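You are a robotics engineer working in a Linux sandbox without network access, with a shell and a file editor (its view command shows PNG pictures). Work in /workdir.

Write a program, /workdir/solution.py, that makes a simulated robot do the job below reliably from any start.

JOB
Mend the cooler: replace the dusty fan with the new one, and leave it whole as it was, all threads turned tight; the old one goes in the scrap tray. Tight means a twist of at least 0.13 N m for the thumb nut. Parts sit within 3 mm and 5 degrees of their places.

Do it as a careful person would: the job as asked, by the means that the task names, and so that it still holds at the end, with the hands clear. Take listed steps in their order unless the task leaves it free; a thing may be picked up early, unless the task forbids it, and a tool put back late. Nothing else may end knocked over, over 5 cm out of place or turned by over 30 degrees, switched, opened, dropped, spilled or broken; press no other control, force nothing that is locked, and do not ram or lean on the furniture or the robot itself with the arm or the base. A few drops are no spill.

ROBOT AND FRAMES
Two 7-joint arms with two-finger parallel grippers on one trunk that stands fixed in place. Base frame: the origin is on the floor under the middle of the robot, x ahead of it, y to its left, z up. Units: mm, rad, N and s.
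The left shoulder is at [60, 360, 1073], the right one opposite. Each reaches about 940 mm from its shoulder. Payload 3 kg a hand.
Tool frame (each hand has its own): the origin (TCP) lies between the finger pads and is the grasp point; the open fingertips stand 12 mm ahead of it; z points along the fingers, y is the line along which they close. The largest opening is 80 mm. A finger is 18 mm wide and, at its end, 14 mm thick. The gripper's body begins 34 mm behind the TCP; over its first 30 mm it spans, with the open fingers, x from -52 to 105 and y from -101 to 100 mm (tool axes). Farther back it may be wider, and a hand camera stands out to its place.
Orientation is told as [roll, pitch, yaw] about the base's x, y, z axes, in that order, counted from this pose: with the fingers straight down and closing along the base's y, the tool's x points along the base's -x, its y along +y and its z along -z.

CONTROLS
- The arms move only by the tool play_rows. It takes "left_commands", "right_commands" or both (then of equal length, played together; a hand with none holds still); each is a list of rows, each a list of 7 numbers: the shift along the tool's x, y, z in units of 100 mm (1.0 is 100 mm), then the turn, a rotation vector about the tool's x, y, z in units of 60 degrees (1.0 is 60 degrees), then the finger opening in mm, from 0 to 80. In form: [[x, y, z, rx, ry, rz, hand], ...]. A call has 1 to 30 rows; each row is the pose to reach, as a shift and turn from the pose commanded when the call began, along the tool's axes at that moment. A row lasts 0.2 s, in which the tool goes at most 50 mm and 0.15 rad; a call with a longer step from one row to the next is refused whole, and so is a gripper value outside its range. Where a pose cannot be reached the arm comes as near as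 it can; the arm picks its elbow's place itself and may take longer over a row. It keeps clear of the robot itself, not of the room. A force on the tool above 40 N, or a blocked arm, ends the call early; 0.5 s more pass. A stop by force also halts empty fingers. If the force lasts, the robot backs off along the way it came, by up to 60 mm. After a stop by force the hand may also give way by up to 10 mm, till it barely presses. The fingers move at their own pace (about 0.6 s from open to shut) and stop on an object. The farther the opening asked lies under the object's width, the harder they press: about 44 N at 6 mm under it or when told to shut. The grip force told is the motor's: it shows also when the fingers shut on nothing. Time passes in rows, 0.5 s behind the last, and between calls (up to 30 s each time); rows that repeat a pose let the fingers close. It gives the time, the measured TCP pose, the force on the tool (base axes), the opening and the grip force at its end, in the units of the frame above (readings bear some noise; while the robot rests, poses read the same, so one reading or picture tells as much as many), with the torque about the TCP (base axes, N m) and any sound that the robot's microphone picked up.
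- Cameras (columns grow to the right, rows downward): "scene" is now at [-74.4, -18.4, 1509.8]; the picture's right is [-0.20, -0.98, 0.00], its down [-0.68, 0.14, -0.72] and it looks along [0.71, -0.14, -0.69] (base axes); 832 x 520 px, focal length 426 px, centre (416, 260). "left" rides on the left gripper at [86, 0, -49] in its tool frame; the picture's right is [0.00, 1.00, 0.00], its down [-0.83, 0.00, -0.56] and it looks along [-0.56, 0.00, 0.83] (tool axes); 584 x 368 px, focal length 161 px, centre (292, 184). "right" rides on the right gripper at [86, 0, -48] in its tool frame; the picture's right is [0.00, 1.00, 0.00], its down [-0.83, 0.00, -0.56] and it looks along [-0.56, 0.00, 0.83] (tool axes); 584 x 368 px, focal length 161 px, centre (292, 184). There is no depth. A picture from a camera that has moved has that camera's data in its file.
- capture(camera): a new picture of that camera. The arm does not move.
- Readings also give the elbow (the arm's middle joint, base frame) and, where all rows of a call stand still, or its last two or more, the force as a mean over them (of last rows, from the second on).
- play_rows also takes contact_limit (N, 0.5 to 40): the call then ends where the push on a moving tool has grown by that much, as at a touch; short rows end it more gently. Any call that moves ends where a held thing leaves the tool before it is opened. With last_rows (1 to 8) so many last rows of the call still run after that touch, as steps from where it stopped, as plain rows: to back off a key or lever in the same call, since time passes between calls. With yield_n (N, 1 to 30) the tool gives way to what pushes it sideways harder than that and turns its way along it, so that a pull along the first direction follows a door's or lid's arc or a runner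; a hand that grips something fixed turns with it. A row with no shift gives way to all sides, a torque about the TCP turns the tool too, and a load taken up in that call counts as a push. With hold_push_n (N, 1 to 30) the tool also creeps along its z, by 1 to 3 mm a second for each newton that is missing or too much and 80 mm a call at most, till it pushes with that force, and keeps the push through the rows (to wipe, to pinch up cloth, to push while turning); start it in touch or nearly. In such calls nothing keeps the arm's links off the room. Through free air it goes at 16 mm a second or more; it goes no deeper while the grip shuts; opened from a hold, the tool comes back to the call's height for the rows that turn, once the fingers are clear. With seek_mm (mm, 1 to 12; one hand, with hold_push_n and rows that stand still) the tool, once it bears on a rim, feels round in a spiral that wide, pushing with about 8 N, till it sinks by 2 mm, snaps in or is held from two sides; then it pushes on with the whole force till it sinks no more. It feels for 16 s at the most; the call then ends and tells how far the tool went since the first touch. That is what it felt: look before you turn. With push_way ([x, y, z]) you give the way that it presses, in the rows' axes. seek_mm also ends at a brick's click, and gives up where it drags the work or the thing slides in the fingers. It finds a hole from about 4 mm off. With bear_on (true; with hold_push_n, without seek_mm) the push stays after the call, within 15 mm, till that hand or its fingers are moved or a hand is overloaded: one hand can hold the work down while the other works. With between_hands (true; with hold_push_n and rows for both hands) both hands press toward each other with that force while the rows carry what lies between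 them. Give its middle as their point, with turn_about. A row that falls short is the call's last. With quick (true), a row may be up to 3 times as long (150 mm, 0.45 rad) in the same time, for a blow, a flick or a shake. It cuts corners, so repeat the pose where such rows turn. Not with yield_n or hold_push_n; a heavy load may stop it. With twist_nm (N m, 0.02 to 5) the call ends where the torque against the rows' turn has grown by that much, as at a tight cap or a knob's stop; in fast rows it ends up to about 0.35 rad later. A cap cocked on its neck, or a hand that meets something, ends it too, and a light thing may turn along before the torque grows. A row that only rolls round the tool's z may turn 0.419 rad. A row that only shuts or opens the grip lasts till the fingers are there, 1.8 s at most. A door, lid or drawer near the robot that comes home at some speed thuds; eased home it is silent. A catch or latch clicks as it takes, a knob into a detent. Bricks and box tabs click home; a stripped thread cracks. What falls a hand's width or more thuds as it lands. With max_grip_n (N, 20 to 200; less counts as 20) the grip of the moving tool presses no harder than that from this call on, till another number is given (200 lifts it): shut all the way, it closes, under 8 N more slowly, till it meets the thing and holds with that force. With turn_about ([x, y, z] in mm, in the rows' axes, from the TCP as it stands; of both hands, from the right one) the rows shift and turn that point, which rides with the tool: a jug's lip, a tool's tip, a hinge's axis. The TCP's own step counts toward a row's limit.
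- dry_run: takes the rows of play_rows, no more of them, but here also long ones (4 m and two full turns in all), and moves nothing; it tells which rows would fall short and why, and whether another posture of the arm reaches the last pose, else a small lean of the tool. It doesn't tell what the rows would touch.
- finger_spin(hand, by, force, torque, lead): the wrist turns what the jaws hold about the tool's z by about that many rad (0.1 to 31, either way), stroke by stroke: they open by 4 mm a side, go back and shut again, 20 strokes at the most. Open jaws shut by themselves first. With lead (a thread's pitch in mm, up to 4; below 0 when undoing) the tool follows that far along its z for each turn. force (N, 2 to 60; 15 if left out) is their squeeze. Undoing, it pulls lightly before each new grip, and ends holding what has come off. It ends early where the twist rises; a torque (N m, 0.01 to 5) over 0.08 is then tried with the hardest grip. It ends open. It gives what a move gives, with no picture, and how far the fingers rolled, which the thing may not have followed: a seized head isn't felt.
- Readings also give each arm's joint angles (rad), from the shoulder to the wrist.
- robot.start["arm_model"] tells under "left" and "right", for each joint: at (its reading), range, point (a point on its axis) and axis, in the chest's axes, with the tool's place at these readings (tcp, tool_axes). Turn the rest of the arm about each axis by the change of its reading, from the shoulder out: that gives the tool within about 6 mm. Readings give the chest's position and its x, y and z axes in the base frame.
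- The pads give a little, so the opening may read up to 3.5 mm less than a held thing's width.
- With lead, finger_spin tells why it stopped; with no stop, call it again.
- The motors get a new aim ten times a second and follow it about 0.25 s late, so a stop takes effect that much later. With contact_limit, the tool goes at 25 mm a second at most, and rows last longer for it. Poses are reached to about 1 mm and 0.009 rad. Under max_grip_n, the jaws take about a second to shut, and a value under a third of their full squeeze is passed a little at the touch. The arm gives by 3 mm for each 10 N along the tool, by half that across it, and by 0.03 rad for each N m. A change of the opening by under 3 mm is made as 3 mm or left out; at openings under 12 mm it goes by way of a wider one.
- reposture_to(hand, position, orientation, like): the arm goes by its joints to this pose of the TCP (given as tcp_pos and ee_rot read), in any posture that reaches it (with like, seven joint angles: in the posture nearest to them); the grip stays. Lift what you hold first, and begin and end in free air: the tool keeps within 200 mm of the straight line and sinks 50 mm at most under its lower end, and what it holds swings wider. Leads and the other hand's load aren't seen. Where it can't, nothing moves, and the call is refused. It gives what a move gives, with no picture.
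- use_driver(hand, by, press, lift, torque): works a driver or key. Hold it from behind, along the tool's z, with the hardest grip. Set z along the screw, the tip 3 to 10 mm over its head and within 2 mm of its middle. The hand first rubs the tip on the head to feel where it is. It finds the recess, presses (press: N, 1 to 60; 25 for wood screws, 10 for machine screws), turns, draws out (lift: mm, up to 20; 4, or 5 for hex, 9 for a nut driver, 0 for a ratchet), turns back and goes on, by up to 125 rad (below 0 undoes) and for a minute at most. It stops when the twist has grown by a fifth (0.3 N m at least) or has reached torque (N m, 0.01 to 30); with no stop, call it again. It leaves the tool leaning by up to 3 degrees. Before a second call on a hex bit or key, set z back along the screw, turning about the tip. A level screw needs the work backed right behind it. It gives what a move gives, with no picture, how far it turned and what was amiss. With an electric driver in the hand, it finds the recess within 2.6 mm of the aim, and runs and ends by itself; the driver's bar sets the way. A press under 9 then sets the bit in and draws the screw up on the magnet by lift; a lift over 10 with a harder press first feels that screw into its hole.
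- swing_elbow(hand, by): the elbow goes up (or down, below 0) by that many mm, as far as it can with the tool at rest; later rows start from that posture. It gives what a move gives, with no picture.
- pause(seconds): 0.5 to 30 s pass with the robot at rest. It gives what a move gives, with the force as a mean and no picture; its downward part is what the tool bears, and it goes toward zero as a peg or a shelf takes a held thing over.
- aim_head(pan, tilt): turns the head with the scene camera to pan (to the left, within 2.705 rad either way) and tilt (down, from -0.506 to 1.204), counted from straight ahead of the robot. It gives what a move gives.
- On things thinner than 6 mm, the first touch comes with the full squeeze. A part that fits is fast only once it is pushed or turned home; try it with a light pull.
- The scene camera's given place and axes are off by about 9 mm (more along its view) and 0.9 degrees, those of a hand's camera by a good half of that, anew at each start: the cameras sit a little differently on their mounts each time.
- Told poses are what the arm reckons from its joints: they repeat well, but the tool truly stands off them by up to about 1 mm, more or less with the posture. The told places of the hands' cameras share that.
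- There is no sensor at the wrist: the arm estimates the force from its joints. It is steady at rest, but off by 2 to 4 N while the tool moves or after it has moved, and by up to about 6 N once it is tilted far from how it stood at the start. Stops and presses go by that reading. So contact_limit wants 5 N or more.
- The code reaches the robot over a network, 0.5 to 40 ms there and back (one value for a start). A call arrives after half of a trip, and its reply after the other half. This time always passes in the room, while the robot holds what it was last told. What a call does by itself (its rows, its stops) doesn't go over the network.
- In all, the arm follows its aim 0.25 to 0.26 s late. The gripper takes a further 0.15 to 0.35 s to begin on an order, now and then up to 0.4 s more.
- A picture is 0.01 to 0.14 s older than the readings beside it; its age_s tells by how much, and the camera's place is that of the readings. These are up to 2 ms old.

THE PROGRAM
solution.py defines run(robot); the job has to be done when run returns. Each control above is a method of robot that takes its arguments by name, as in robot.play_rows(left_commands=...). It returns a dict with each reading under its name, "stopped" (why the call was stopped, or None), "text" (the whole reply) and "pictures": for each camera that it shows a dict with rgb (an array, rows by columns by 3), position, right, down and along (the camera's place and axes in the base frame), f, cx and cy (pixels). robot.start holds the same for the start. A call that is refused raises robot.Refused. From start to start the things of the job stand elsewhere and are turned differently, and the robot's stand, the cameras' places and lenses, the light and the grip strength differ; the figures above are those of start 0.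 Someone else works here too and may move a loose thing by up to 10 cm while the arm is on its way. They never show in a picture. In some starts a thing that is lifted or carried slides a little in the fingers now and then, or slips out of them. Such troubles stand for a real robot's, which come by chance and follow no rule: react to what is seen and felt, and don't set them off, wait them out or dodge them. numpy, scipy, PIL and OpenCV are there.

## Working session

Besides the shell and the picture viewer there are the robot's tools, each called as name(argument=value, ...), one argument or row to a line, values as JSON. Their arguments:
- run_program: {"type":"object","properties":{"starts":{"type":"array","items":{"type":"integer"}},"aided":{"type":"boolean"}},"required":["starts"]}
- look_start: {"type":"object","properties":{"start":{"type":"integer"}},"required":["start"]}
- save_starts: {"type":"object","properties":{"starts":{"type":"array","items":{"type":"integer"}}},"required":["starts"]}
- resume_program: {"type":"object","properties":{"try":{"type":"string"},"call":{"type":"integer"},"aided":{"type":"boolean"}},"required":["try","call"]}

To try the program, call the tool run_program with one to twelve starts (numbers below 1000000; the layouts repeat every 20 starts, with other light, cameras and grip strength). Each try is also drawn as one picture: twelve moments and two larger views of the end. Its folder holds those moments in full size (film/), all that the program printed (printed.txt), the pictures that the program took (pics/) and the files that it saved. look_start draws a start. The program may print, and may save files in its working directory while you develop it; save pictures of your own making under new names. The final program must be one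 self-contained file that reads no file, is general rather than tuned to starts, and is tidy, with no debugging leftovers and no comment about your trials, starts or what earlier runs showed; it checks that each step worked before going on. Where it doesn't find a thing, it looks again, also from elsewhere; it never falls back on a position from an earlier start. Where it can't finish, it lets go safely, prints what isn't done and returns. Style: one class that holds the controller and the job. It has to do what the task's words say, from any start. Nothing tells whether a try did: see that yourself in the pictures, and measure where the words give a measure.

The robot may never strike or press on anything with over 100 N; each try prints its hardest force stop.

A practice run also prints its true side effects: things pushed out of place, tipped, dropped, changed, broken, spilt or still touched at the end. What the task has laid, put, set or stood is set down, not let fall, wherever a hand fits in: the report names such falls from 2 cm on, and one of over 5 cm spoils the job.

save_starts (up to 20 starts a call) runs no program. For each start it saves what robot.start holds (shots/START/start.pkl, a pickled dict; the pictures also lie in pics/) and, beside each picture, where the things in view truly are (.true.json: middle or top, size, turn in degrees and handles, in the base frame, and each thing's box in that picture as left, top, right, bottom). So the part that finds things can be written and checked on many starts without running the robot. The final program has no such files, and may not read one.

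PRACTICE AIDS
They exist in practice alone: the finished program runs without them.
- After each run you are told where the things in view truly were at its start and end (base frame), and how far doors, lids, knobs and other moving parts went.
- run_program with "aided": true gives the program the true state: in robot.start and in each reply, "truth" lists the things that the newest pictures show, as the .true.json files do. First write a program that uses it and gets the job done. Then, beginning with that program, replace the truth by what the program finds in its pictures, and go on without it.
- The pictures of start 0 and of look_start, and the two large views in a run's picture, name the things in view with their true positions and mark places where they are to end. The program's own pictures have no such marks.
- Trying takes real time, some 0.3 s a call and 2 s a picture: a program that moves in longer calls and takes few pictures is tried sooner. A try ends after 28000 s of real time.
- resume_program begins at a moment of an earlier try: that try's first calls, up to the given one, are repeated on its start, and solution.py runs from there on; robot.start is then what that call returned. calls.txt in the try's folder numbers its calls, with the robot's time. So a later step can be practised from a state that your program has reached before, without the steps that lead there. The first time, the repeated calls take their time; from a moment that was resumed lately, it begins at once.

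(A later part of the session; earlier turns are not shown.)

View /workdir/v/ts.png

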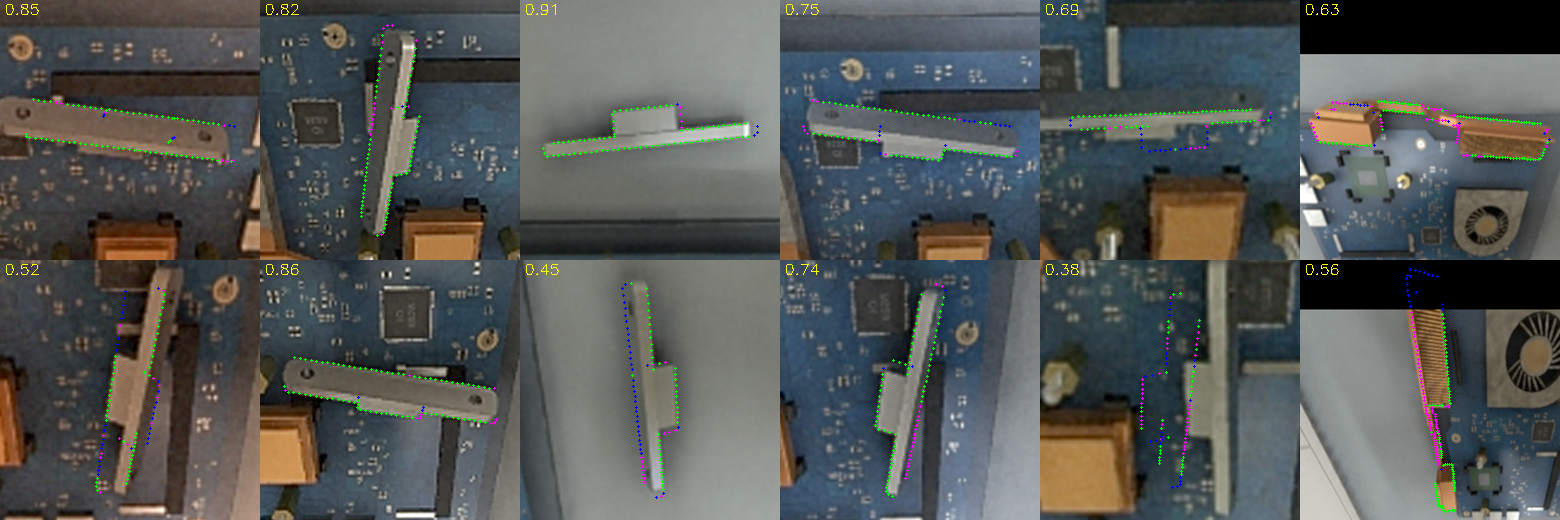

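```bash
cd /workdir; wc -l dev/main.py dev/hook.py; sed -n 1,420p dev/main.py
```

```text
 1126 dev/main.py
  102 dev/hook.py
 1228 total
"""Mends a laptop cooler: takes it apart, swaps the dusty fan for the new one and rebuilds it.

Poses are 4 x 4 matrices in the base frame (mm, rad). A hand's pose has its origin at the TCP, z up
along the fingers, y along their closing line and the camera on its -x side. The board's pose has
its origin on the table, midway between the two studs. Things are found by fitting their known
edges to the pictures of the hand's camera.
"""
from contextlib import suppress
from itertools import product
from types import SimpleNamespace

import cv2
import numpy as np
from numpy import pi
from numpy.linalg import inv, norm
from scipy.spatial.transform import Rotation


# ---------------------------------------------------------------------------------------- poses

def frame(shift=(0, 0, 0), turn=(0, 0, 0)):
    pose = np.eye(4)
    pose[:3, :3], pose[:3, 3] = Rotation.from_rotvec(turn).as_matrix(), shift
    return pose


def place(x, y, z, yaw=0.0, pitch=0.0):
    return frame((x, y, z), (0, 0, yaw)) @ frame(turn=(0, pitch, 0))


def above(pose, height):
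    return frame((0, 0, height)) @ pose


def apply(pose, points):
    return np.asarray(points, float) @ pose[:3, :3].T + pose[:3, 3]


def heading(pose):
    return np.arctan2(pose[1, 0], pose[0, 0])


def between(start, end):
    """The shift and the turn that lead from one pose to another, in the first one's axes."""
    step = inv(start) @ end
    return step[:3, 3], Rotation.from_matrix(step[:3, :3]).as_rotvec()


def apart(one, other):
    return norm(one[:2, 3] - other[:2, 3])


# --------------------------------------------------------------------------------------- shapes
# A shape has one row for each edge point: x, y, z, the outward normal, the height of the wall
# under the edge, and a tint: weights on the log of r, g and b that score higher inside than out.

BRIGHT, DARK, BLACK = (0.33, 0.33, 0.33), (-0.33, -0.33, -0.33), (0.5, 0, -1.1)
BRASS, COPPER, STEEL = (0.5, 0.8, -0.7), (0.9, 0, -0.9), (0, 0.3, 1.2)
BLUE, RED = (-1, 0, 1), (1, -0.5, -0.5)


def line(corners, z, tint, wall=0, gap=2):
    """Edge points along a line that runs anticlockwise round a face."""
    corners, rows = np.array(corners, float), []
    for start, end in zip(corners, corners[1:]):
        length = norm(end - start)
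        way, count = (end - start) / length, max(1, round(length / gap))
        rows += [[*(start + way * length * (k + 0.5) / count), z, way[1], -way[0], wall, *tint]
                 for k in range(count)]
    return np.array(rows)


def box(x0, x1, y0, y1, z, tint, wall=0, gap=2):
    return line([(x0, y0), (x1, y0), (x1, y1), (x0, y1), (x0, y0)], z, tint, wall, gap)


def ring(x, y, radius, z, tint, count, wall=0, arc=(0, 2 * pi)):
    angles = arc[0] + (np.arange(count) + 0.5) / count * (arc[1] - arc[0])
    return np.array([[x + radius * c, y + radius * s, z, c, s, wall, *tint]
                     for c, s in zip(np.cos(angles), np.sin(angles))])


def moved(shape, shift):
    return shape + np.r_[shift, np.zeros(6)]


def fan_case(tint, wall):
    return np.vstack([line([(-2, -27), (29, -27), (29, 27), (-2, 27)], 12, tint, wall, 3),
                      ring(-2, 0, 27, 12, tint, 24, wall, (pi / 2, 3 * pi / 2))])


NUT = np.vstack([ring(0, 0, 9, 13, BRASS, 28), ring(0, 0, 1.75, 13, DARK, 12)])
UPENDED_NUT = np.vstack([moved(NUT[:28], (0, 0, -2.5)), NUT[28:]])
LYING_NUT = np.vstack([line(edge, z, BRASS, gap=1) for edge, z in (  # from above, collar at +x
    ([(4.2, 8.6), (-4, 8.6)], 9), ([(-4, -8.6), (4.2, -8.6)], 9), ([(-5, 7), (-5, -7)], 17),
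    ([(5.2, -8), (5.2, -5)], 15), ([(5.2, 5), (5.2, 8)], 15), ([(6.2, -4.6), (8.3, -4.6)], 9),
    ([(8.3, 4.6), (6.2, 4.6)], 9), ([(8.3, -3.5), (8.3, 3.5)], 12.5))])
BAR_OUTLINE = line([(6.1, -34), (6.1, 34), (4, 37.5), (-4, 37.5), (-6.1, 34), (-6.1, -34),
                    (-4, -37.5), (4, -37.5), (6.1, -34)], 4, STEEL, gap=3)
BAR = np.vstack([BAR_OUTLINE, ring(0, 30, 1.9, 4, DARK, 16), ring(0, -30, 1.9, 4, DARK, 16)])
PIPE = np.vstack([
    line([(6.6, -65.2), (9.4, -59.6), (26.2, -50.9), (29.7, -46.6), (31.5, -41), (31.5, -10),
          (30.5, -4.6), (27.8, 0.3), (20, 4.8)], 16, COPPER, 3),
    line([(19.2, -4.9), (22.3, -11), (22.3, -38), (19.5, -44), (2.8, -51.7), (-3, -63.8)],
         16, COPPER, 3),
    line([(15.2, 15.2), (-15.2, 15.2), (-15.2, -15.2), (15.2, -15.2)], 12, COPPER, 9.5),
    line([(-6, -66.7), (-13.4, -66.7), (-13.4, -121.3), (-6, -121.3)], 13, COPPER, 1)])
NEW_FAN = np.vstack([fan_case(BLACK, 12), ring(0, 0, 7.9, 11, BRIGHT, 28)])
OLD_FAN = np.vstack([fan_case(BRIGHT, 0), ring(0, 0, 18.2, 11.8, DARK, 36),
                     ring(0, 0, 9.3, 11, BRIGHT, 20)])
TRAY = line([(54, -52), (54, 52), (47, 59), (-47, 59), (-54, 52), (-54, -52), (-47, -59), (47, -59),
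             (54, -52)], 21, RED, wall=19, gap=4)

SCREW_PADS = [(-80, 52), (-80, -38), (-80, -124), (22, -42), (24, 52)]
BOARD_MARKS = np.vstack([ring(x, y, 3.75, 13.8, BRIGHT, 14) for x, y in SCREW_PADS]
                        + [moved(NUT, (0, y, 34)) for y in (30, -30)]
                        + [moved(OLD_FAN[-56:], (-36, -94, 14))])
BOARD = np.vstack([box(-86, 30, -131, 57, 14, BLUE, gap=6), moved(PIPE[::2], (0, 0, 14)),
                   BOARD_MARKS[70:]])


# -------------------------------------------------------------------------------------- pictures

def project(view, points):
    local = apply(inv(view.camera), points)
    return local[..., :2] / np.maximum(local[..., 2:], 1) * view.focal + view.centre


def sample(image, pixels, mode=cv2.INTER_LINEAR):
    grid = np.asarray(pixels, np.float32).reshape(len(pixels), -1, 2)
    return cv2.remap(image, grid, None, mode).reshape(pixels.shape[:-1] + image.shape[2:])


def tone(rgb):
    return np.log(np.maximum(rgb, 0) + 12)


def plan_view(view, centre, z, cells, cell):
    """The picture and its mask, redrawn on a level plane: rows along x, columns along y."""
    steps = np.arange(-cells, cells + 1) * cell
    points = np.stack(np.broadcast_arrays(centre[0] + steps[:, None], centre[1] + steps, z), -1)
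    pixels = project(view, points)
    return sample(view.rgb, pixels), sample(view.mask, pixels, cv2.INTER_NEAREST)


def search(view, shape, centre, span, yaws, cell, count):
    """The likeliest level poses of a shape within span of a centre, by edge correlation."""
    rim, cells = int(norm(shape[:, :2], axis=1).max() / cell) + 3, int(span / cell)
    size, layers = cv2.getOptimalDFTSize(2 * (cells + rim) + 1), []
    for key in np.unique(shape[:, [2, 6, 7, 8]], axis=0):
        image, mask = plan_view(view, centre, centre[2] + key[0], cells + rim, cell)
        slope = -np.dstack(np.gradient(cv2.GaussianBlur(tone(image) @ key[1:], (0, 0), 1)))
        slope *= cv2.erode(mask, np.ones((7, 7)))[..., None] / (norm(slope, axis=2)[..., None] + 0.04)
        layers.append((shape[(shape[:, [2, 6, 7, 8]] == key).all(1)],
                       np.fft.rfft2(slope, (size, size), (0, 1))))
    scores = []
    for yaw in yaws:
        turn, total = place(0, 0, 0, yaw)[:2, :2].T, 0
        for edges, spectrum in layers:
            stencil = np.zeros((size, size, 2))
            np.add.at(stencil, tuple(np.round(edges[:, :2] @ turn / cell).astype(int).T),
                      edges[:, 3:5] @ turn)
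            total = total + (spectrum * np.fft.rfft2(stencil, axes=(0, 1)).conj()).sum(2)
        scores.append(np.fft.irfft2(total, (size, size))[rim:rim + 2 * cells + 1,
                                                         rim:rim + 2 * cells + 1])
    best, which, poses = np.max(scores, 0), np.argmax(scores, 0), []
    for _ in range(count):
        i, j = np.unravel_index(best.argmax(), best.shape)
        poses.append(place(*(centre + np.array([i - cells, j - cells, 0]) * cell), yaws[which[i, j]]))
        best[max(0, i - 6):i + 7, max(0, j - 6):j + 7] = -np.inf
    return poses


def trace(view, shape, pose, reach):
    """Looks up to reach pixels across each of a shape's edge points for the edge in the picture."""
    points, normals = shape[:, :3].copy(), np.c_[shape[:, 3:5], np.zeros(len(shape))]
    facing = ((apply(inv(pose), view.camera[:3, 3]) - points) * normals).sum(1) > 0
    points[:, 2] -= shape[:, 5] * facing
    pixels = project(view, apply(pose, points))
    along = project(view, apply(pose, points + 0.1 * np.cross((0, 0, 1), normals))) - pixels
    along /= norm(along, axis=1)[:, None] + 1e-12
    across = along[:, ::-1] * (1, -1)
    outward = project(view, apply(pose, points + 0.1 * normals)) - pixels
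    across *= np.sign((outward * across).sum(1))[:, None]

    offsets = np.arange(-reach - 1.5, reach + 1.6, 0.25)
    strip = pixels[:, None] + across[:, None] * offsets[:, None]
    seen = sample(view.mask, strip, cv2.INTER_NEAREST).all(1)
    colours = sum(sample(view.rgb, strip + side * along[:, None], cv2.INTER_CUBIC)
                  for side in (-0.7, 0.7)) / 2
    tints = (tone(colours) * shape[:, None, 6:]).sum(2)
    drops, offsets, each = tints[:, :-8] - tints[:, 8:], offsets[4:-4], np.arange(len(shape))
    peak = (drops * (1 - 0.4 * (offsets / reach) ** 2))[:, 2:-2].argmax(1) + 2
    contrast = drops[each, peak]

    # Blur mixes colours linearly, so the edge's exact place is taken from the plain colours.
    steps = colours[:, :-8] - colours[:, 8:]
    steps = (steps * steps[each, peak][:, None]).sum(2)
    for _ in range(3):
        peak = np.clip(peak + steps[each[:, None], peak[:, None] + (-1, 0, 1)].argmax(1) - 1,
                       1, len(offsets) - 2)
    before, top, after = (steps[each, peak + k] for k in (-1, 0, 1))
    bend = np.minimum(before - 2 * top + after, -1e-9)
    offset = offsets[peak] + 0.25 * np.clip(0.5 * (before - after) / bend, -1, 1)

    weights = (seen & (contrast > 0.12)) * np.minimum(1, contrast / 0.4)
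    return SimpleNamespace(
        points=points, pixels=pixels + across * offset[:, None], across=across * weights[:, None],
        quality=((weights > 0) & (abs(offset) < 0.8)).sum() / max(seen.sum(), len(shape) / 2))


def misfit(view, edges, pose):
    return ((project(view, apply(pose, edges.points)) - edges.pixels) * edges.across).sum(1)


def solve(residuals, spread, outlier):
    """Robust least squares, for unknowns that are expected to lie within their spread of zero."""
    spread, x, unit = np.array(spread, float), np.zeros(len(spread)), np.eye(len(spread))
    for _ in range(5):
        errors = residuals(x * spread)
        slopes = np.array([(residuals((x + 1e-3 * e) * spread) - errors) / 1e-3 for e in unit])
        weighted = slopes * 4 / (1 + (errors / outlier) ** 2)
        x -= np.linalg.solve(weighted @ slopes.T + unit, weighted @ errors + x)
    return x * spread


def fit(views, shape, pose, spread):
    """Refines a pose; gives it with the share of edge points that the poorest view bears out."""
    for reach in (4, 3, 2, 1.5):
        traces = [trace(view, shape, pose, reach) for view in views]

        def residuals(x):
            trial = pose @ frame(x[:3], x[3:])
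            return np.concatenate([misfit(*pair, trial) for pair in zip(views, traces)])

        step = solve(residuals, spread, reach / 4)
        pose = pose @ frame(step[:3], step[3:])
    return pose, min(trace(view, shape, pose, 2).quality for view in views)


def best_fit(views, shape, poses, spread):
    return max((fit(views, shape, pose, spread) for pose in poses),
               key=lambda result: result[1], default=(None, 0))


def fit_leaning(views, shape, pose, spin):
    """Fits a thing that may lean and lie higher or lower than a pose that the first view gave."""
    ray = views[0].camera[:3, 3] - pose[:3, 3]
    leans = (0, -0.12, 0.12, -0.27, 0.27)
    trials = [frame(ray / ray[2] * rise) @ pose @ frame(turn=(roll, pitch, 0))
              for rise, roll, pitch in product(range(-18, 19, 3), leans, leans)]
    trials.sort(key=lambda trial: -sum(trace(view, shape[::2], trial, 2).quality for view in views))
    return best_fit(views, shape, trials[:6], (5, 5, 5, 0.1, 0.1, spin))


def brass_patches(view):
    """The outlines of all that has the colour of a nut."""
    tones = tone(cv2.resize(view.rgb, None, fx=3, fy=3)) - np.median(tone(view.rgb), (0, 1))
    red, green, blue = cv2.split(cv2.GaussianBlur(tones, (0, 0), 1.5))
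    brass = cv2.morphologyEx(np.uint8(green - blue - abs(red - green) > 0.2), cv2.MORPH_OPEN,
                             np.ones((9, 9)))
    outlines, _ = cv2.findContours(brass, cv2.RETR_EXTERNAL, cv2.CHAIN_APPROX_NONE)
    return [np.float32(outline[:, 0] - 1) / 3 for outline in outlines]


def brass_middle(views, point):
    """The point in space that the brass patches nearest to a given point agree on."""
    pixels = []
    for view in views:
        pixel = project(view, point)
        middles = [(outline.min(0) + outline.max(0)) / 2 for outline in brass_patches(view)]
        pixels.append(min(middles, key=lambda middle: norm(middle - pixel), default=pixel))
    return point + solve(lambda x: np.concatenate(
        [project(view, point + x) - pixel for view, pixel in zip(views, pixels)]), (20, 20, 20), 20)


# ---------------------------------------------------------------------------------- the cooler

def thing(name, shape, grips, seat=None, turns=(0,), **traits):
    """A thing of the job. Grips are (hand's pose on it, width); those as wide as the first one
    serve at the seat. Turns are those that leave the thing the same."""
    defaults = dict(
        top=12,       # how high it is
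        seat_gap=80,  # the jaws' opening where it sits on the board
        catch=0,      # how high it stays when it misses its pins or studs
        play=1,       # how far off it may be lowered onto them
        thread=0,     # how high it stands at the start of its thread
        rock=0.002,   # how far it may lean where it lies
        likenesses=(0,),  # the turns in which it looks much the same from afar
        tumbled=False, pose=None, held=None)
    return SimpleNamespace(name=name, shape=shape, grips=grips, seat=seat, turns=turns,
                           **{**defaults, **traits})


def footprint(part, pose):
    return apply(pose, part.shape[:, :3] * (1, 1, 0))


def fingertips(opening):
    return np.array([(x, side * (opening / 2 + y), -FINGERTIP)
                     for x, y, side in product((-9, -3, 3, 9), (0, 5, 10, 15), (-1, 1))])


BAR_GRIPS = [(place(0, 0, 17.5, pi / 2), 6), (place(0, 0, 17.5), 24)]
PIPE_GRIPS = [(place(26.8, -26, 21, pi / 2), 9), (place(26.8, -26, 21, -pi / 2), 9),
              (place(2, -94, 17), 54.6), (place(2, -94, 17, pi), 54.6)]
FAN_GRIPS = ([(place(8, 0, 15, yaw), 54) for yaw in (0, pi)]
             + [(place(0, 0, 15, yaw), 58) for yaw in (pi / 2, -pi / 2)])

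# The ways a nut can lie. A tumbled one is taken by its round sides and set down with the hand as in
# TIPPING: it then topples from its head onto its side, or from its side onto its foot.
ALL_ROUND = np.arange(8) * pi / 4
UPRIGHT = dict(tumbled=False, top=13, turns=ALL_ROUND, grips=[(place(0, 0, 14.3, pi / 2), 18)])
UPENDED = dict(tumbled=True, top=13, turns=ALL_ROUND,
               grips=[(place(-3.4, 0, 16.2, 0, -0.44), 18), (place(0, 0, 14.3), 17.9)])
LYING, LEANING = (
    dict(tumbled=True, top=18, turns=(0,),
         grips=[(place(0, 0, 17), 18)] + [(place(x, 0, z, yaw), width) for yaw in (pi / 2, -pi / 2)])
    for x, z, width in ((1.6, 19.5, 13), (0, 16, 19.3)))
TIPPING = place(5.7, 0, 16, 0, pi / 4)

# What stands fixed on the table, as low corner, high corner and height in the board's frame: the
# base plate, the circuit board, its memory slot, its ports, the fan's pins and the studs.
FIXTURES = [((-96, -154), (40, 69), 5), ((-86, -131), (30, 57), 15), ((-74, -31), (-46, 47), 20),
            ((-41, 41), (17, 60), 22), ((-64, -120), (-55, -68), 27), ((-3, -33), (3, 33), 43)]
TRAY_FLOOR = 4

TABLE_GUESS = 740
SHOULDERS = {"left": (60, 360), "right": (60, -360)}
MIRROR = {"left": -1, "right": 1}
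WRIST_MIDDLE, WRIST_RANGE = 0.8, 2.4
RESTS = {"left": (400, 400, 1080), "right": (500, -290, 1050)}
REACH = (270, 795)
FINGERTIP = 12
DOWN = np.diag([-1.0, 1, -1, 1])  # from a hand's pose to the robot's tool frame, and back
HAND_HULL = np.array([(x, y, 46) for x in (-105, 52) for y in (-25, 25)]
                     + [(x, y, 34) for x in (-28, 28) for y in range(-100, 101, 50)])

OVERVIEWS = [(480, -150), (560, -40), (420, -280), (420, 20)]
CALIBRATION_VIEWS = [(-15, 50, 100), (-15, -140, 100), (-70, -90, 80), (-10, -10, 95, pi / 2),
                     (-110, 10, 95, pi / 2, 0.3), (-70, -42, 90, pi, 0.45), (-70, -20, 80, pi),
                     (-20, -70, 90, pi / 2)]
LOOKOUTS = [(-40, -40, 170), (-20, 140, 170), (-20, -200, 170), (-130, -120, 170), (-130, 100, 170),
            (20, 260, 170), (-60, 0, 120, pi / 2), (-60, -60, 120, pi)]
SIDESTEPS = sorted(product(range(-300, 301, 10), repeat=2), key=norm)
MAP_CELLS, MAP_CELL = 150, 3.0

STROKE, PITCH, TIGHT = 1.2, 0.7, (0.18, 0.15)
PECKS = [(0, 0)] + [(r * np.cos(a), r * np.sin(a)) for r in (1, 2)
                    for a in np.arange(6 * r) * pi / 3 / r]
GOOD_FIT, SURE_FIT, TRIES = 0.5, 0.63, 10


def overreach(pose, hand):
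    reach = norm(pose[:2, 3] - SHOULDERS[hand])
    return max(REACH[0] - reach, reach - REACH[1])


class CoolerRepair:
    """Drives the arms and does the job, one checked step after the other."""

    def __init__(self, robot):
        self.robot, self.reading = robot, robot.start
        self.aim, self.jaws = {}, {}
        for self.hand in SHOULDERS:
            self.adopt_reading()
        self.mount = {hand: np.eye(4) for hand in SHOULDERS}
        self.board, self.load = place(0, 0, TABLE_GUESS), None
        self.room = self.wall = self.map_centre = None
        self.load_width, self.failed_grips = 0, []

        self.nuts = [thing(f"{side} thumb nut", NUT, seat=place(0, y, 34), seat_gap=24, catch=4.3,
                           play=1.3, thread=4.3, **UPRIGHT)
                     for side, y in (("left", 30), ("right", -30))]
        self.bar = thing("clamp bar", BAR, BAR_GRIPS, place(0, 0, 30), (0, pi), top=13,
                         seat_gap=20, catch=12.4, play=1.3)
        self.pipe = thing("heat pipe", PIPE, PIPE_GRIPS, place(0, 0, 14), top=16, seat_gap=13.5,
                          catch=4, rock=0.03)
        self.old_fan = thing("dusty fan", OLD_FAN, FAN_GRIPS, place(-36, -94, 14), seat_gap=66,
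                             likenesses=ALL_ROUND[::2])
        self.new_fan = thing("new fan", NEW_FAN, FAN_GRIPS, self.old_fan.seat, seat_gap=66,
                             catch=9, play=0.8, likenesses=ALL_ROUND[::2])
        self.tray = thing("scrap tray", TRAY, [(place(-40, 0, 110), 64)], turns=(0, pi), top=21)
        self.things = [*self.nuts, self.bar, self.pipe, self.old_fan, self.new_fan, self.tray]

    # ------------------------------------------------------------------------------------ the job

    def run(self):
        steps = [("find the cooler, the new fan and the tray", self.get_bearings)]
        steps += [(f"take off the {part.name}", self.take_off, part)
                  for part in (*self.nuts, self.bar, self.pipe)]
        steps += [("put the dusty fan in the scrap tray", self.scrap, self.old_fan)]
        steps += [(f"fit the {part.name}", self.put_on, part)
                  for part in (self.new_fan, self.pipe, self.bar)]
        steps += [(f"tighten the {nut.name}", self.screw_on, nut) for nut in self.nuts[::-1]]
        steps += [("check the whole", self.inspect)]
        try:
            while steps:
                _, action, *arguments = steps[0]
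                action(*arguments)
                steps.pop(0)
            print("Done: the cooler has its new fan and the dusty one lies in the scrap tray.")
        except (RuntimeError, self.robot.Refused) as trouble:
            print(f"Stopped: {trouble}. Not done: {'; '.join(step[0] for step in steps)}.")
        try:
            self.withdraw()
        except (RuntimeError, self.robot.Refused) as trouble:
            print(f"The hand is not back at rest: {trouble}.")

    def get_bearings(self):
        self.hand = "left"
        self.change_to("right")
        self.find_board()
        self.calibrate()
        for part in (*self.nuts, self.bar, self.pipe, self.old_fan):
            part.pose = self.board @ part.seat
        view = self.survey()
        for sought in (self.tray, self.new_fan):
            self.hunt(sought, view)
```

```bash
cd /workdir; sed -n 420,800p dev/main.py
```

```text
    def take_off(self, part):
        """Takes a part off the board, undoing it if it is a nut, and lays it on the table."""
        self.survey()
        for _ in range(TRIES):
            self.locate(part)
            if self.lies_free(part):
                return
            if self.pick(part):
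                self.lay_aside(part)
        raise RuntimeError(f"the {part.name} would not come off")

    def scrap(self, part):
        self.survey()
        for _ in range(TRIES):
            self.locate(self.tray)
            self.locate(part)
            if self.in_tray(part):
                return
            if self.pick(part):
                spots = [self.tray.pose @ place(0, 0, TRAY_FLOOR, turn - heading(part.held))
                         for turn in self.tray.turns]
                spot = min(spots, key=lambda pose: self.strain(pose @ part.held))
                if self.hand != "right" or not self.set_down(part, spot):
                    self.lay_aside(part)
        raise RuntimeError(f"the {part.name} did not get into the tray")

    def put_on(self, part):
        """Brings a part to its seat; one that won't go in is laid down and gripped afresh."""
        self.survey()
        for _ in range(TRIES):
            self.locate(part)
            if self.seated(part, part.thread):
                return
            lay_flat = self.lies_free(part) and not part.tumbled
            if self.pick(part):
                fit_grip = lay_flat and self.hand == "right" and self.load_width == part.grips[0][1]
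                if not (fit_grip and self.insert(part)):
                    self.lay_aside(part)
        raise RuntimeError(f"the {part.name} would not go into its place")

    def screw_on(self, nut):
        for _ in range(3):
            self.put_on(nut)
            tight = self.reach_for(nut, STROKE / 2) and self.tighten(nut)
            self.locate(nut)
            if tight and self.seated(nut):
                return
            if tight:
                self.take_off(nut)
        raise RuntimeError(f"the {nut.name} did not come tight")

    def inspect(self):
        for part in (*self.nuts, self.pipe, self.new_fan):
            self.locate(part)
            if not self.seated(part):
                raise RuntimeError(f"the {part.name} is out of its place")
        self.scrap(self.old_fan)

    def withdraw(self):
        """Sets down whatever is still held and takes the hand away."""
        if self.load:
            part, pose = self.load, self.aim[self.hand]
            self.feel_down(above(pose, -self.height(pose @ inv(part.held))), np.inf)
            self.release(part, part.seat_gap)
        self.rest()

    def seated(self, part, rise=0):
        shift, turn = between(self.board @ part.seat, part.pose)
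        turned = min(abs((turn[2] + same + pi) % (2 * pi) - pi) for same in part.turns)
        return (norm(shift[:2]) < 2.7 and -1.8 < shift[2] < rise + 1.8 and not part.tumbled
                and part.pose[2, 2] > np.cos(0.06) and (turned < 0.06 or part.thread > 0))

    def lies_free(self, part):
        return not self.skyline(part, footprint(part, part.pose), 0).any()

    def in_tray(self, part):
        points = apply(inv(self.tray.pose) @ part.pose, part.shape[:, :3])
        return (abs(points) < TRAY[:, :3].max(0)).all()

    # ----------------------------------------------------------------------------------- handling

    def choose_grip(self, part):
        """The hand, turn, grip, width and opening that suit a part best as it lies."""
        if part.seat is not None and self.seated(part, part.thread):
            turn = min(part.turns, key=lambda t: -np.cos(heading(part.pose) + t - heading(self.board)))
            return "right", turn, *part.grips[0], part.seat_gap

        options = []
        for hand, turn, (grip, width), spare, lift in product(SHOULDERS, part.turns, part.grips,
                                                              (16, 7), (0, 3.5, 6.5)):
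            grip, gap = above(grip, lift), width + spare
            main = width == part.grips[0][1]
            if lift > 0 and (part.tumbled and main or grip[2, 3] - FINGERTIP > part.top - 2.9):
                continue
            pose = part.pose @ place(0, 0, 0, turn) @ grip
            clash = self.clash(part, pose, gap)
            failures = sum(3 + 6 * (gap == tried and pose[2, 3] < failed[2, 3] + 2)
                           for failed, tried in self.failed_grips
                           if apart(pose, failed) < 5 and abs(pose[:2, 1] @ failed[:2, 1]) > 0.9)
            cost = (self.strain(pose, hand) + 15 * (hand != "right") + self.crowding(pose)
                    + 3 * (clash > 0) + 4 * clash + failures
                    + 2.5 * (not main) + (spare < 16) + lift / 3)
            options.append((cost, hand, turn, grip, width, gap))
        return min(options, key=lambda option: option[0])[1:]

    def reach_for(self, part, roll=0.0):
        """Brings the open fingers down round a part. False if they meet something on the way."""
        hand, turn, part.held, self.load_width, gap = self.choose_grip(part)
        part.pose = part.pose @ place(0, 0, 0, turn)
        pose = part.pose @ part.held @ place(0, 0, 0, roll)
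        self.change_to(hand)
        hover = self.clear_of_things(above(pose, 20), gap)
        self.travel(hover, gap)
        self.settle(hover)
        if self.move([pose], step=3, contact_limit=8):
            return True
        self.failed_grips.append((pose, gap))
        self.move([hover], step=10)
        return False

    def pick(self, part):
        """Grips a part and lifts it free with a light pull. False if it is not in the hand then."""
        threaded = part.thread > 0 and self.seated(part, part.thread)
        if threaded and self.seated(part):
            part.pose[2, 3] = (self.board @ part.seat)[2, 3]
        if not self.reach_for(part, -STROKE / 2 * threaded):
            if part.thread and not threaded and len(self.failed_grips) % 2 == 0:
                self.drag(part)
            return False
        gap = self.jaws[self.hand]
        if threaded:
            self.turn_nut(part, 1, self.strokes_to(part, part.thread) + 7)
            self.move([self.aim[self.hand] @ place(0, 0, 0, STROKE / 2)])
        self.set_jaws(0)
        self.load = part
        if self.holding() and (part.tumbled or self.check_hold(part)):
            lifted = self.move([above(self.aim[self.hand], 8)], step=1.5, contact_limit=8)
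            if lifted and self.holding():
                if part.tumbled and self.load_width == part.grips[0][1]:
                    part.held = TIPPING
                return True
        self.failed_grips.append((part.pose @ part.held, gap))
        self.release(part, gap)
        return False

    def drag(self, nut):
        """Presses on a nut that the fingers can't get round, and draws it to more open ground."""
        lane = list(product(range(10, 50, 5), (-9, 0, 9), (0,)))
        way = min((place(*nut.pose[:3, 3], yaw) for yaw in ALL_ROUND),
                  key=lambda pose: self.skyline(nut, apply(pose, lane), 0).sum())[:3, 0]
        presses = [place(*nut.pose[:3, 3], yaw) @ place(0, 0, nut.top + FINGERTIP)
                   for yaw in ALL_ROUND]
        press = min(presses, key=lambda pose: self.strain(pose) + self.crowding(pose)
                    + self.clash(nut, pose, 0))
        hover = self.clear_of_things(above(press, 10), 0)
        self.travel(hover, 0)
        if abs(self.feel_down(press, np.inf)) < 4:
            self.move([frame(28 * way) @ self.aim[self.hand]], step=2, hold_push_n=10)
            nut.pose = frame(28 * way) @ nut.pose
        self.move([above(self.aim[self.hand], 30)], step=10)

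    def check_hold(self, part):
        """Works out how a part lies in the shut fingers, which centre it and square it up."""
        shift, _ = between(part.pose @ part.held, self.told())
        part.held = part.held @ place(shift[0], 0, shift[2])
        expected = self.told() @ inv(part.held)
        shape = BAR_OUTLINE if part is self.bar and self.seated(part) else part.shape
        pose, quality = fit([self.look()], shape, expected, (3, 3, 0.01, 1e-4, 1e-4, 0.01))
        return self.hand != "right" or (quality > 0.35 and apart(pose, expected) < 2.5)

    def check_slide(self, part):
        """Looks whether the held part has slid towards the fingertips, and allows for that."""
        expected = self.told() @ inv(part.held)
        pose, quality = best_fit([self.look()], part.shape,
                                 [above(expected, -slide) for slide in range(0, 11, 2)],
                                 (0.1, 0.3, 1, 1e-4, 1e-4, 0.003))
        slide = expected[2, 3] - pose[2, 3]
        if quality > GOOD_FIT and slide > 2:
            part.held = above(part.held, slide)

    def holding(self):
        if self.load and abs(self.reading[self.hand + "_width"] - self.load_width + 1) > 2.5:
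            part, self.load = self.load, None
            pose = self.told() @ inv(part.held)
            pose = place(*pose[:3, 3], heading(pose))
            fall = np.median(self.clearance(part, footprint(part, pose), 0))
            part.pose = above(pose, -max(0, fall))
        return self.load is not None

    def release(self, part, gap):
        part.pose, self.load = self.told() @ inv(part.held), None
        self.set_jaws(gap)
        self.move([above(self.aim[self.hand], 30)], step=10)

    def carry(self, part, target):
        """Carries a part to a place over the target, only as high as things on the way ask."""
        hull = np.vstack([footprint(part, inv(part.held)), HAND_HULL])
        hands = self.sweep(self.route(self.aim[self.hand], target @ part.held, hull), 15)
        needs = [pose[2, 3] + 10 - self.clearance(part, apply(pose, hull), 20, floor=16).min()
                 for pose in hands]
        path = [above(pose, max(needs[max(0, k - 1):k + 2]) - pose[2, 3])
                for k, pose in enumerate(hands)]
        arrived = self.move(path, step=20)
        if self.holding() and arrived and not part.tumbled:
            self.check_slide(part)
        return self.holding() and arrived

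    def feel_down(self, pose, slow):
        """Lowers the hand till it bears on something; gives its height over the pose then."""
        height = self.aim[self.hand][2, 3] - pose[2, 3]
        pose = above(self.aim[self.hand], -height)
        while height > -5:
            steps = []
            while height > -5 and len(steps) < 30:
                height -= 4 if height > slow + 4 else 1.5
                steps.append((above(pose, height), self.jaws[self.hand]))
            if not self.play(steps, contact_limit=7):
                break
        return self.told()[2, 3] - pose[2, 3]

    def set_down(self, part, spot):
        """Sets the held part down at a spot. False if it is lost or something is in the way."""
        if not self.carry(part, spot):
            return False
        gap = self.feel_down(spot @ part.held, 8)
        if not self.holding() or gap > 7:
            return False
        self.release(part, self.load_width + 12)
        return True

    def lay_aside(self, part):
        """Lays the held part on a free spot of the table. If it is lost, the hand only opens."""
        tried = []
        while self.holding():
            if len(tried) == 4:
                raise RuntimeError(f"the {part.name} could not be laid down")
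            tried.append(self.free_spot(part, tried))
            self.set_down(part, tried[-1])

    def insert(self, part):
        """Lowers the held part into its seat, trying round about if it stays up on the pins."""
        seat = above(self.board @ part.seat, part.thread)
        if not self.carry(part, seat):
            return False
        for x, y in PECKS[:7 if part.rock > 0.01 else None]:
            pose = seat @ place(x * part.play, y * part.play, 0) @ part.held
            self.settle(above(pose, part.catch + 6))
            gap = self.feel_down(pose, np.inf)
            if not self.holding():
                return False
            if gap < 0.55 * part.catch:
                if gap < -1.2:
                    self.move([above(pose, -0.5)])
                self.release(part, part.seat_gap)
                return True
            self.move([above(pose, part.catch + 6)], step=5)
        return False

    def strokes_to(self, nut, rise):
        now = between(self.board @ nut.seat, nut.pose)[0][2]
        return round(abs(rise - now) / PITCH * 2 * pi / STROKE)

    def turn_nut(self, nut, way, strokes):
        """Turns a nut by short strokes that keep the fingers off the bar: way 1 undoes it."""
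        seat, squeeze = self.board @ nut.seat, 12 if way > 0 else 15
        for _ in range(0, strokes, 3):
            start, steps, rise = self.aim[self.hand], [], 0
            for _ in range(3):
                now = between(seat, nut.pose)[0][2]
                lead = np.clip(now + way * PITCH * STROKE / 2 / pi, 0, nut.thread) - now
                steps += [(start @ place(0, 0, rise + lead * k / 3, way * STROKE * k / 3), squeeze)
                          for k in range(4)]
                rise, nut.pose = rise + lead, above(nut.pose, lead)
                steps += [(start @ place(0, 0, rise, way * STROKE * k / 3), nut.seat_gap)
                          for k in range(3, -1, -1)]
            if not self.play(steps):
                raise RuntimeError(f"the hand met something while it turned the {nut.name}")

    def tighten(self, nut):
        """Runs a nut down, then turns it till the wrist feels the twist. True if it did."""
        self.turn_nut(nut, -1, self.strokes_to(nut, 0) - 4)
        start, tight = self.aim[self.hand], False
        for twist in [TIGHT[0]] * 18 + [TIGHT[1]] * 3:
            self.move([start])
            self.reading = self.robot.finger_spin(hand=self.hand, by=STROKE, force=25,
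                                                  torque=twist, lead=PITCH)
            self.adopt_reading()
            tight = "rose to the torque" in (self.reading["stopped"] or "")
            if tight:
                break
        self.move([above(self.aim[self.hand], 30)], step=10)
        return tight

    # -------------------------------------------------------------------------------------- sight

    def look(self):
        """A picture of the working hand's camera, with that hand masked out."""
        picture = self.robot.capture(camera=self.hand)["pictures"][self.hand]
        axes = Rotation.from_matrix(np.array([picture[k] for k in ("right", "down", "along")]).T)
        view = SimpleNamespace(
            rgb=np.asarray(picture["rgb"], np.float32), focal=picture["f"],
            camera=frame(picture["position"], axes.as_rotvec()) @ self.mount[self.hand],
            centre=np.array([picture["cx"], picture["cy"]]) - 0.5,
            mask=np.ones(np.shape(picture["rgb"])[:2], np.uint8))
        half = self.reading[self.hand + "_width"] / 2
        hulls = [[(x, y, z) for x in (-22, 30) for y in (-104, 104) for z in (33, 45)]]
        for side in (-1, 1):
            hulls.append([(x, side * (half + y), z) for x in (-10, 10) for y in (0.5, 16)
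                          for z in (-13, 12)])
            hulls.append([(x, side * (half + y), z) for x in (-13, 12)
                          for y, z in ((5, 5), (19, 5), (12, 45), (46, 45))])
        for hull in hulls:
            pixels = project(view, apply(self.told(), hull)).round().astype(np.int32)
            cv2.fillConvexPoly(view.mask, cv2.convexHull(pixels), 0)
        return view

    def look_from(self, pose, jaws=80):
        """A picture from a pose, or from the nearest one where the hand has room."""
        self.change_to("right")
        poses = (frame((*step, 0)) @ pose for step in SIDESTEPS)
        free = next((other for other in poses
                     if overreach(other, "right") <= 0 and self.crowding(other) == 0), None)
        if free is None:
            raise RuntimeError("the hand has no room to look")
        jaws = jaws if apart(free, pose) == 0 else 80
        self.travel(self.clear_of_things(free, jaws), jaws)
        return self.look()

    def find_board(self):
        for x, y in OVERVIEWS:
            view = self.look_from(place(x, y, TABLE_GUESS + 260))
            guess = search(view, BOARD, (x + 120, y, TABLE_GUESS), 280,
                           np.arange(-0.6, 0.61, 0.1), 3, 1)[0]
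            view = self.look_from(guess @ place(-20, -40, 160))
            poses = search(view, BOARD, guess[:3, 3], 45,
                           heading(guess) + np.arange(-0.12, 0.13, 0.04), 1.5, 2)
            pose, quality = best_fit([view], BOARD_MARKS, poses, (5, 5, 8, 0.02, 0.02, 0.05))
            if quality > GOOD_FIT:
                self.board = place(*pose[:2, 3], TABLE_GUESS, heading(pose))
                return
        raise RuntimeError("the cooler is not in sight")

    def calibrate(self):
        """Finds the board's pose and the camera's true seat on the hand, from views all round."""
        views, traces = [], []
        for spot in CALIBRATION_VIEWS:
            view = self.look_from(self.board @ place(*spot))
            poses = [search(view, BOARD_MARKS, above(self.board, z)[:3, 3], 32,
                            heading(self.board) + np.array([-0.04, 0, 0.04]), 1, 1)[0]
                     for z in (-10, 0, 10)]
            pose, quality = best_fit([view], BOARD_MARKS, poses, (5, 5, 8, 0.02, 0.02, 0.05))
            if quality > GOOD_FIT:
                views.append(view)
                traces.append(trace(view, BOARD_MARKS, pose, 2))
        if len(views) < 5:
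            raise RuntimeError("the cooler could not be measured")

        def residuals(x):
            error, board = frame(x[:3], x[3:6]), self.board @ place(*x[6:])
            return np.concatenate([
                misfit(SimpleNamespace(**{**vars(view), "camera": view.camera @ error}), edges, board)
                for view, edges in zip(views, traces)])

        for outlier in (5, 1, 0.5, 0.5):
            step = solve(residuals, (5, 5, 8, 0.02, 0.02, 0.02, 8, 8, 5, 0.04), outlier)
            self.mount["right"] = self.mount["right"] @ frame(step[:3], step[3:6])
            self.board = self.board @ place(*step[6:])
            for view in views:
                view.camera = view.camera @ frame(step[:3], step[3:6])
            if outlier < 5:
                traces = [trace(view, BOARD_MARKS, self.board, 2) for view in views]
        if np.median([edges.quality for edges in traces]) < GOOD_FIT:
            raise RuntimeError("the views of the cooler do not agree")

    def locate(self, sought):
        """Measures where a thing lies from two close views, and hunts for it if it has gone."""
        ruled_out = []
        for attempt in range(TRIES):
            hand, turn, grip, _, gap = self.choose_grip(sought)
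            pose = sought.pose @ place(0, 0, 0, turn) @ grip
```

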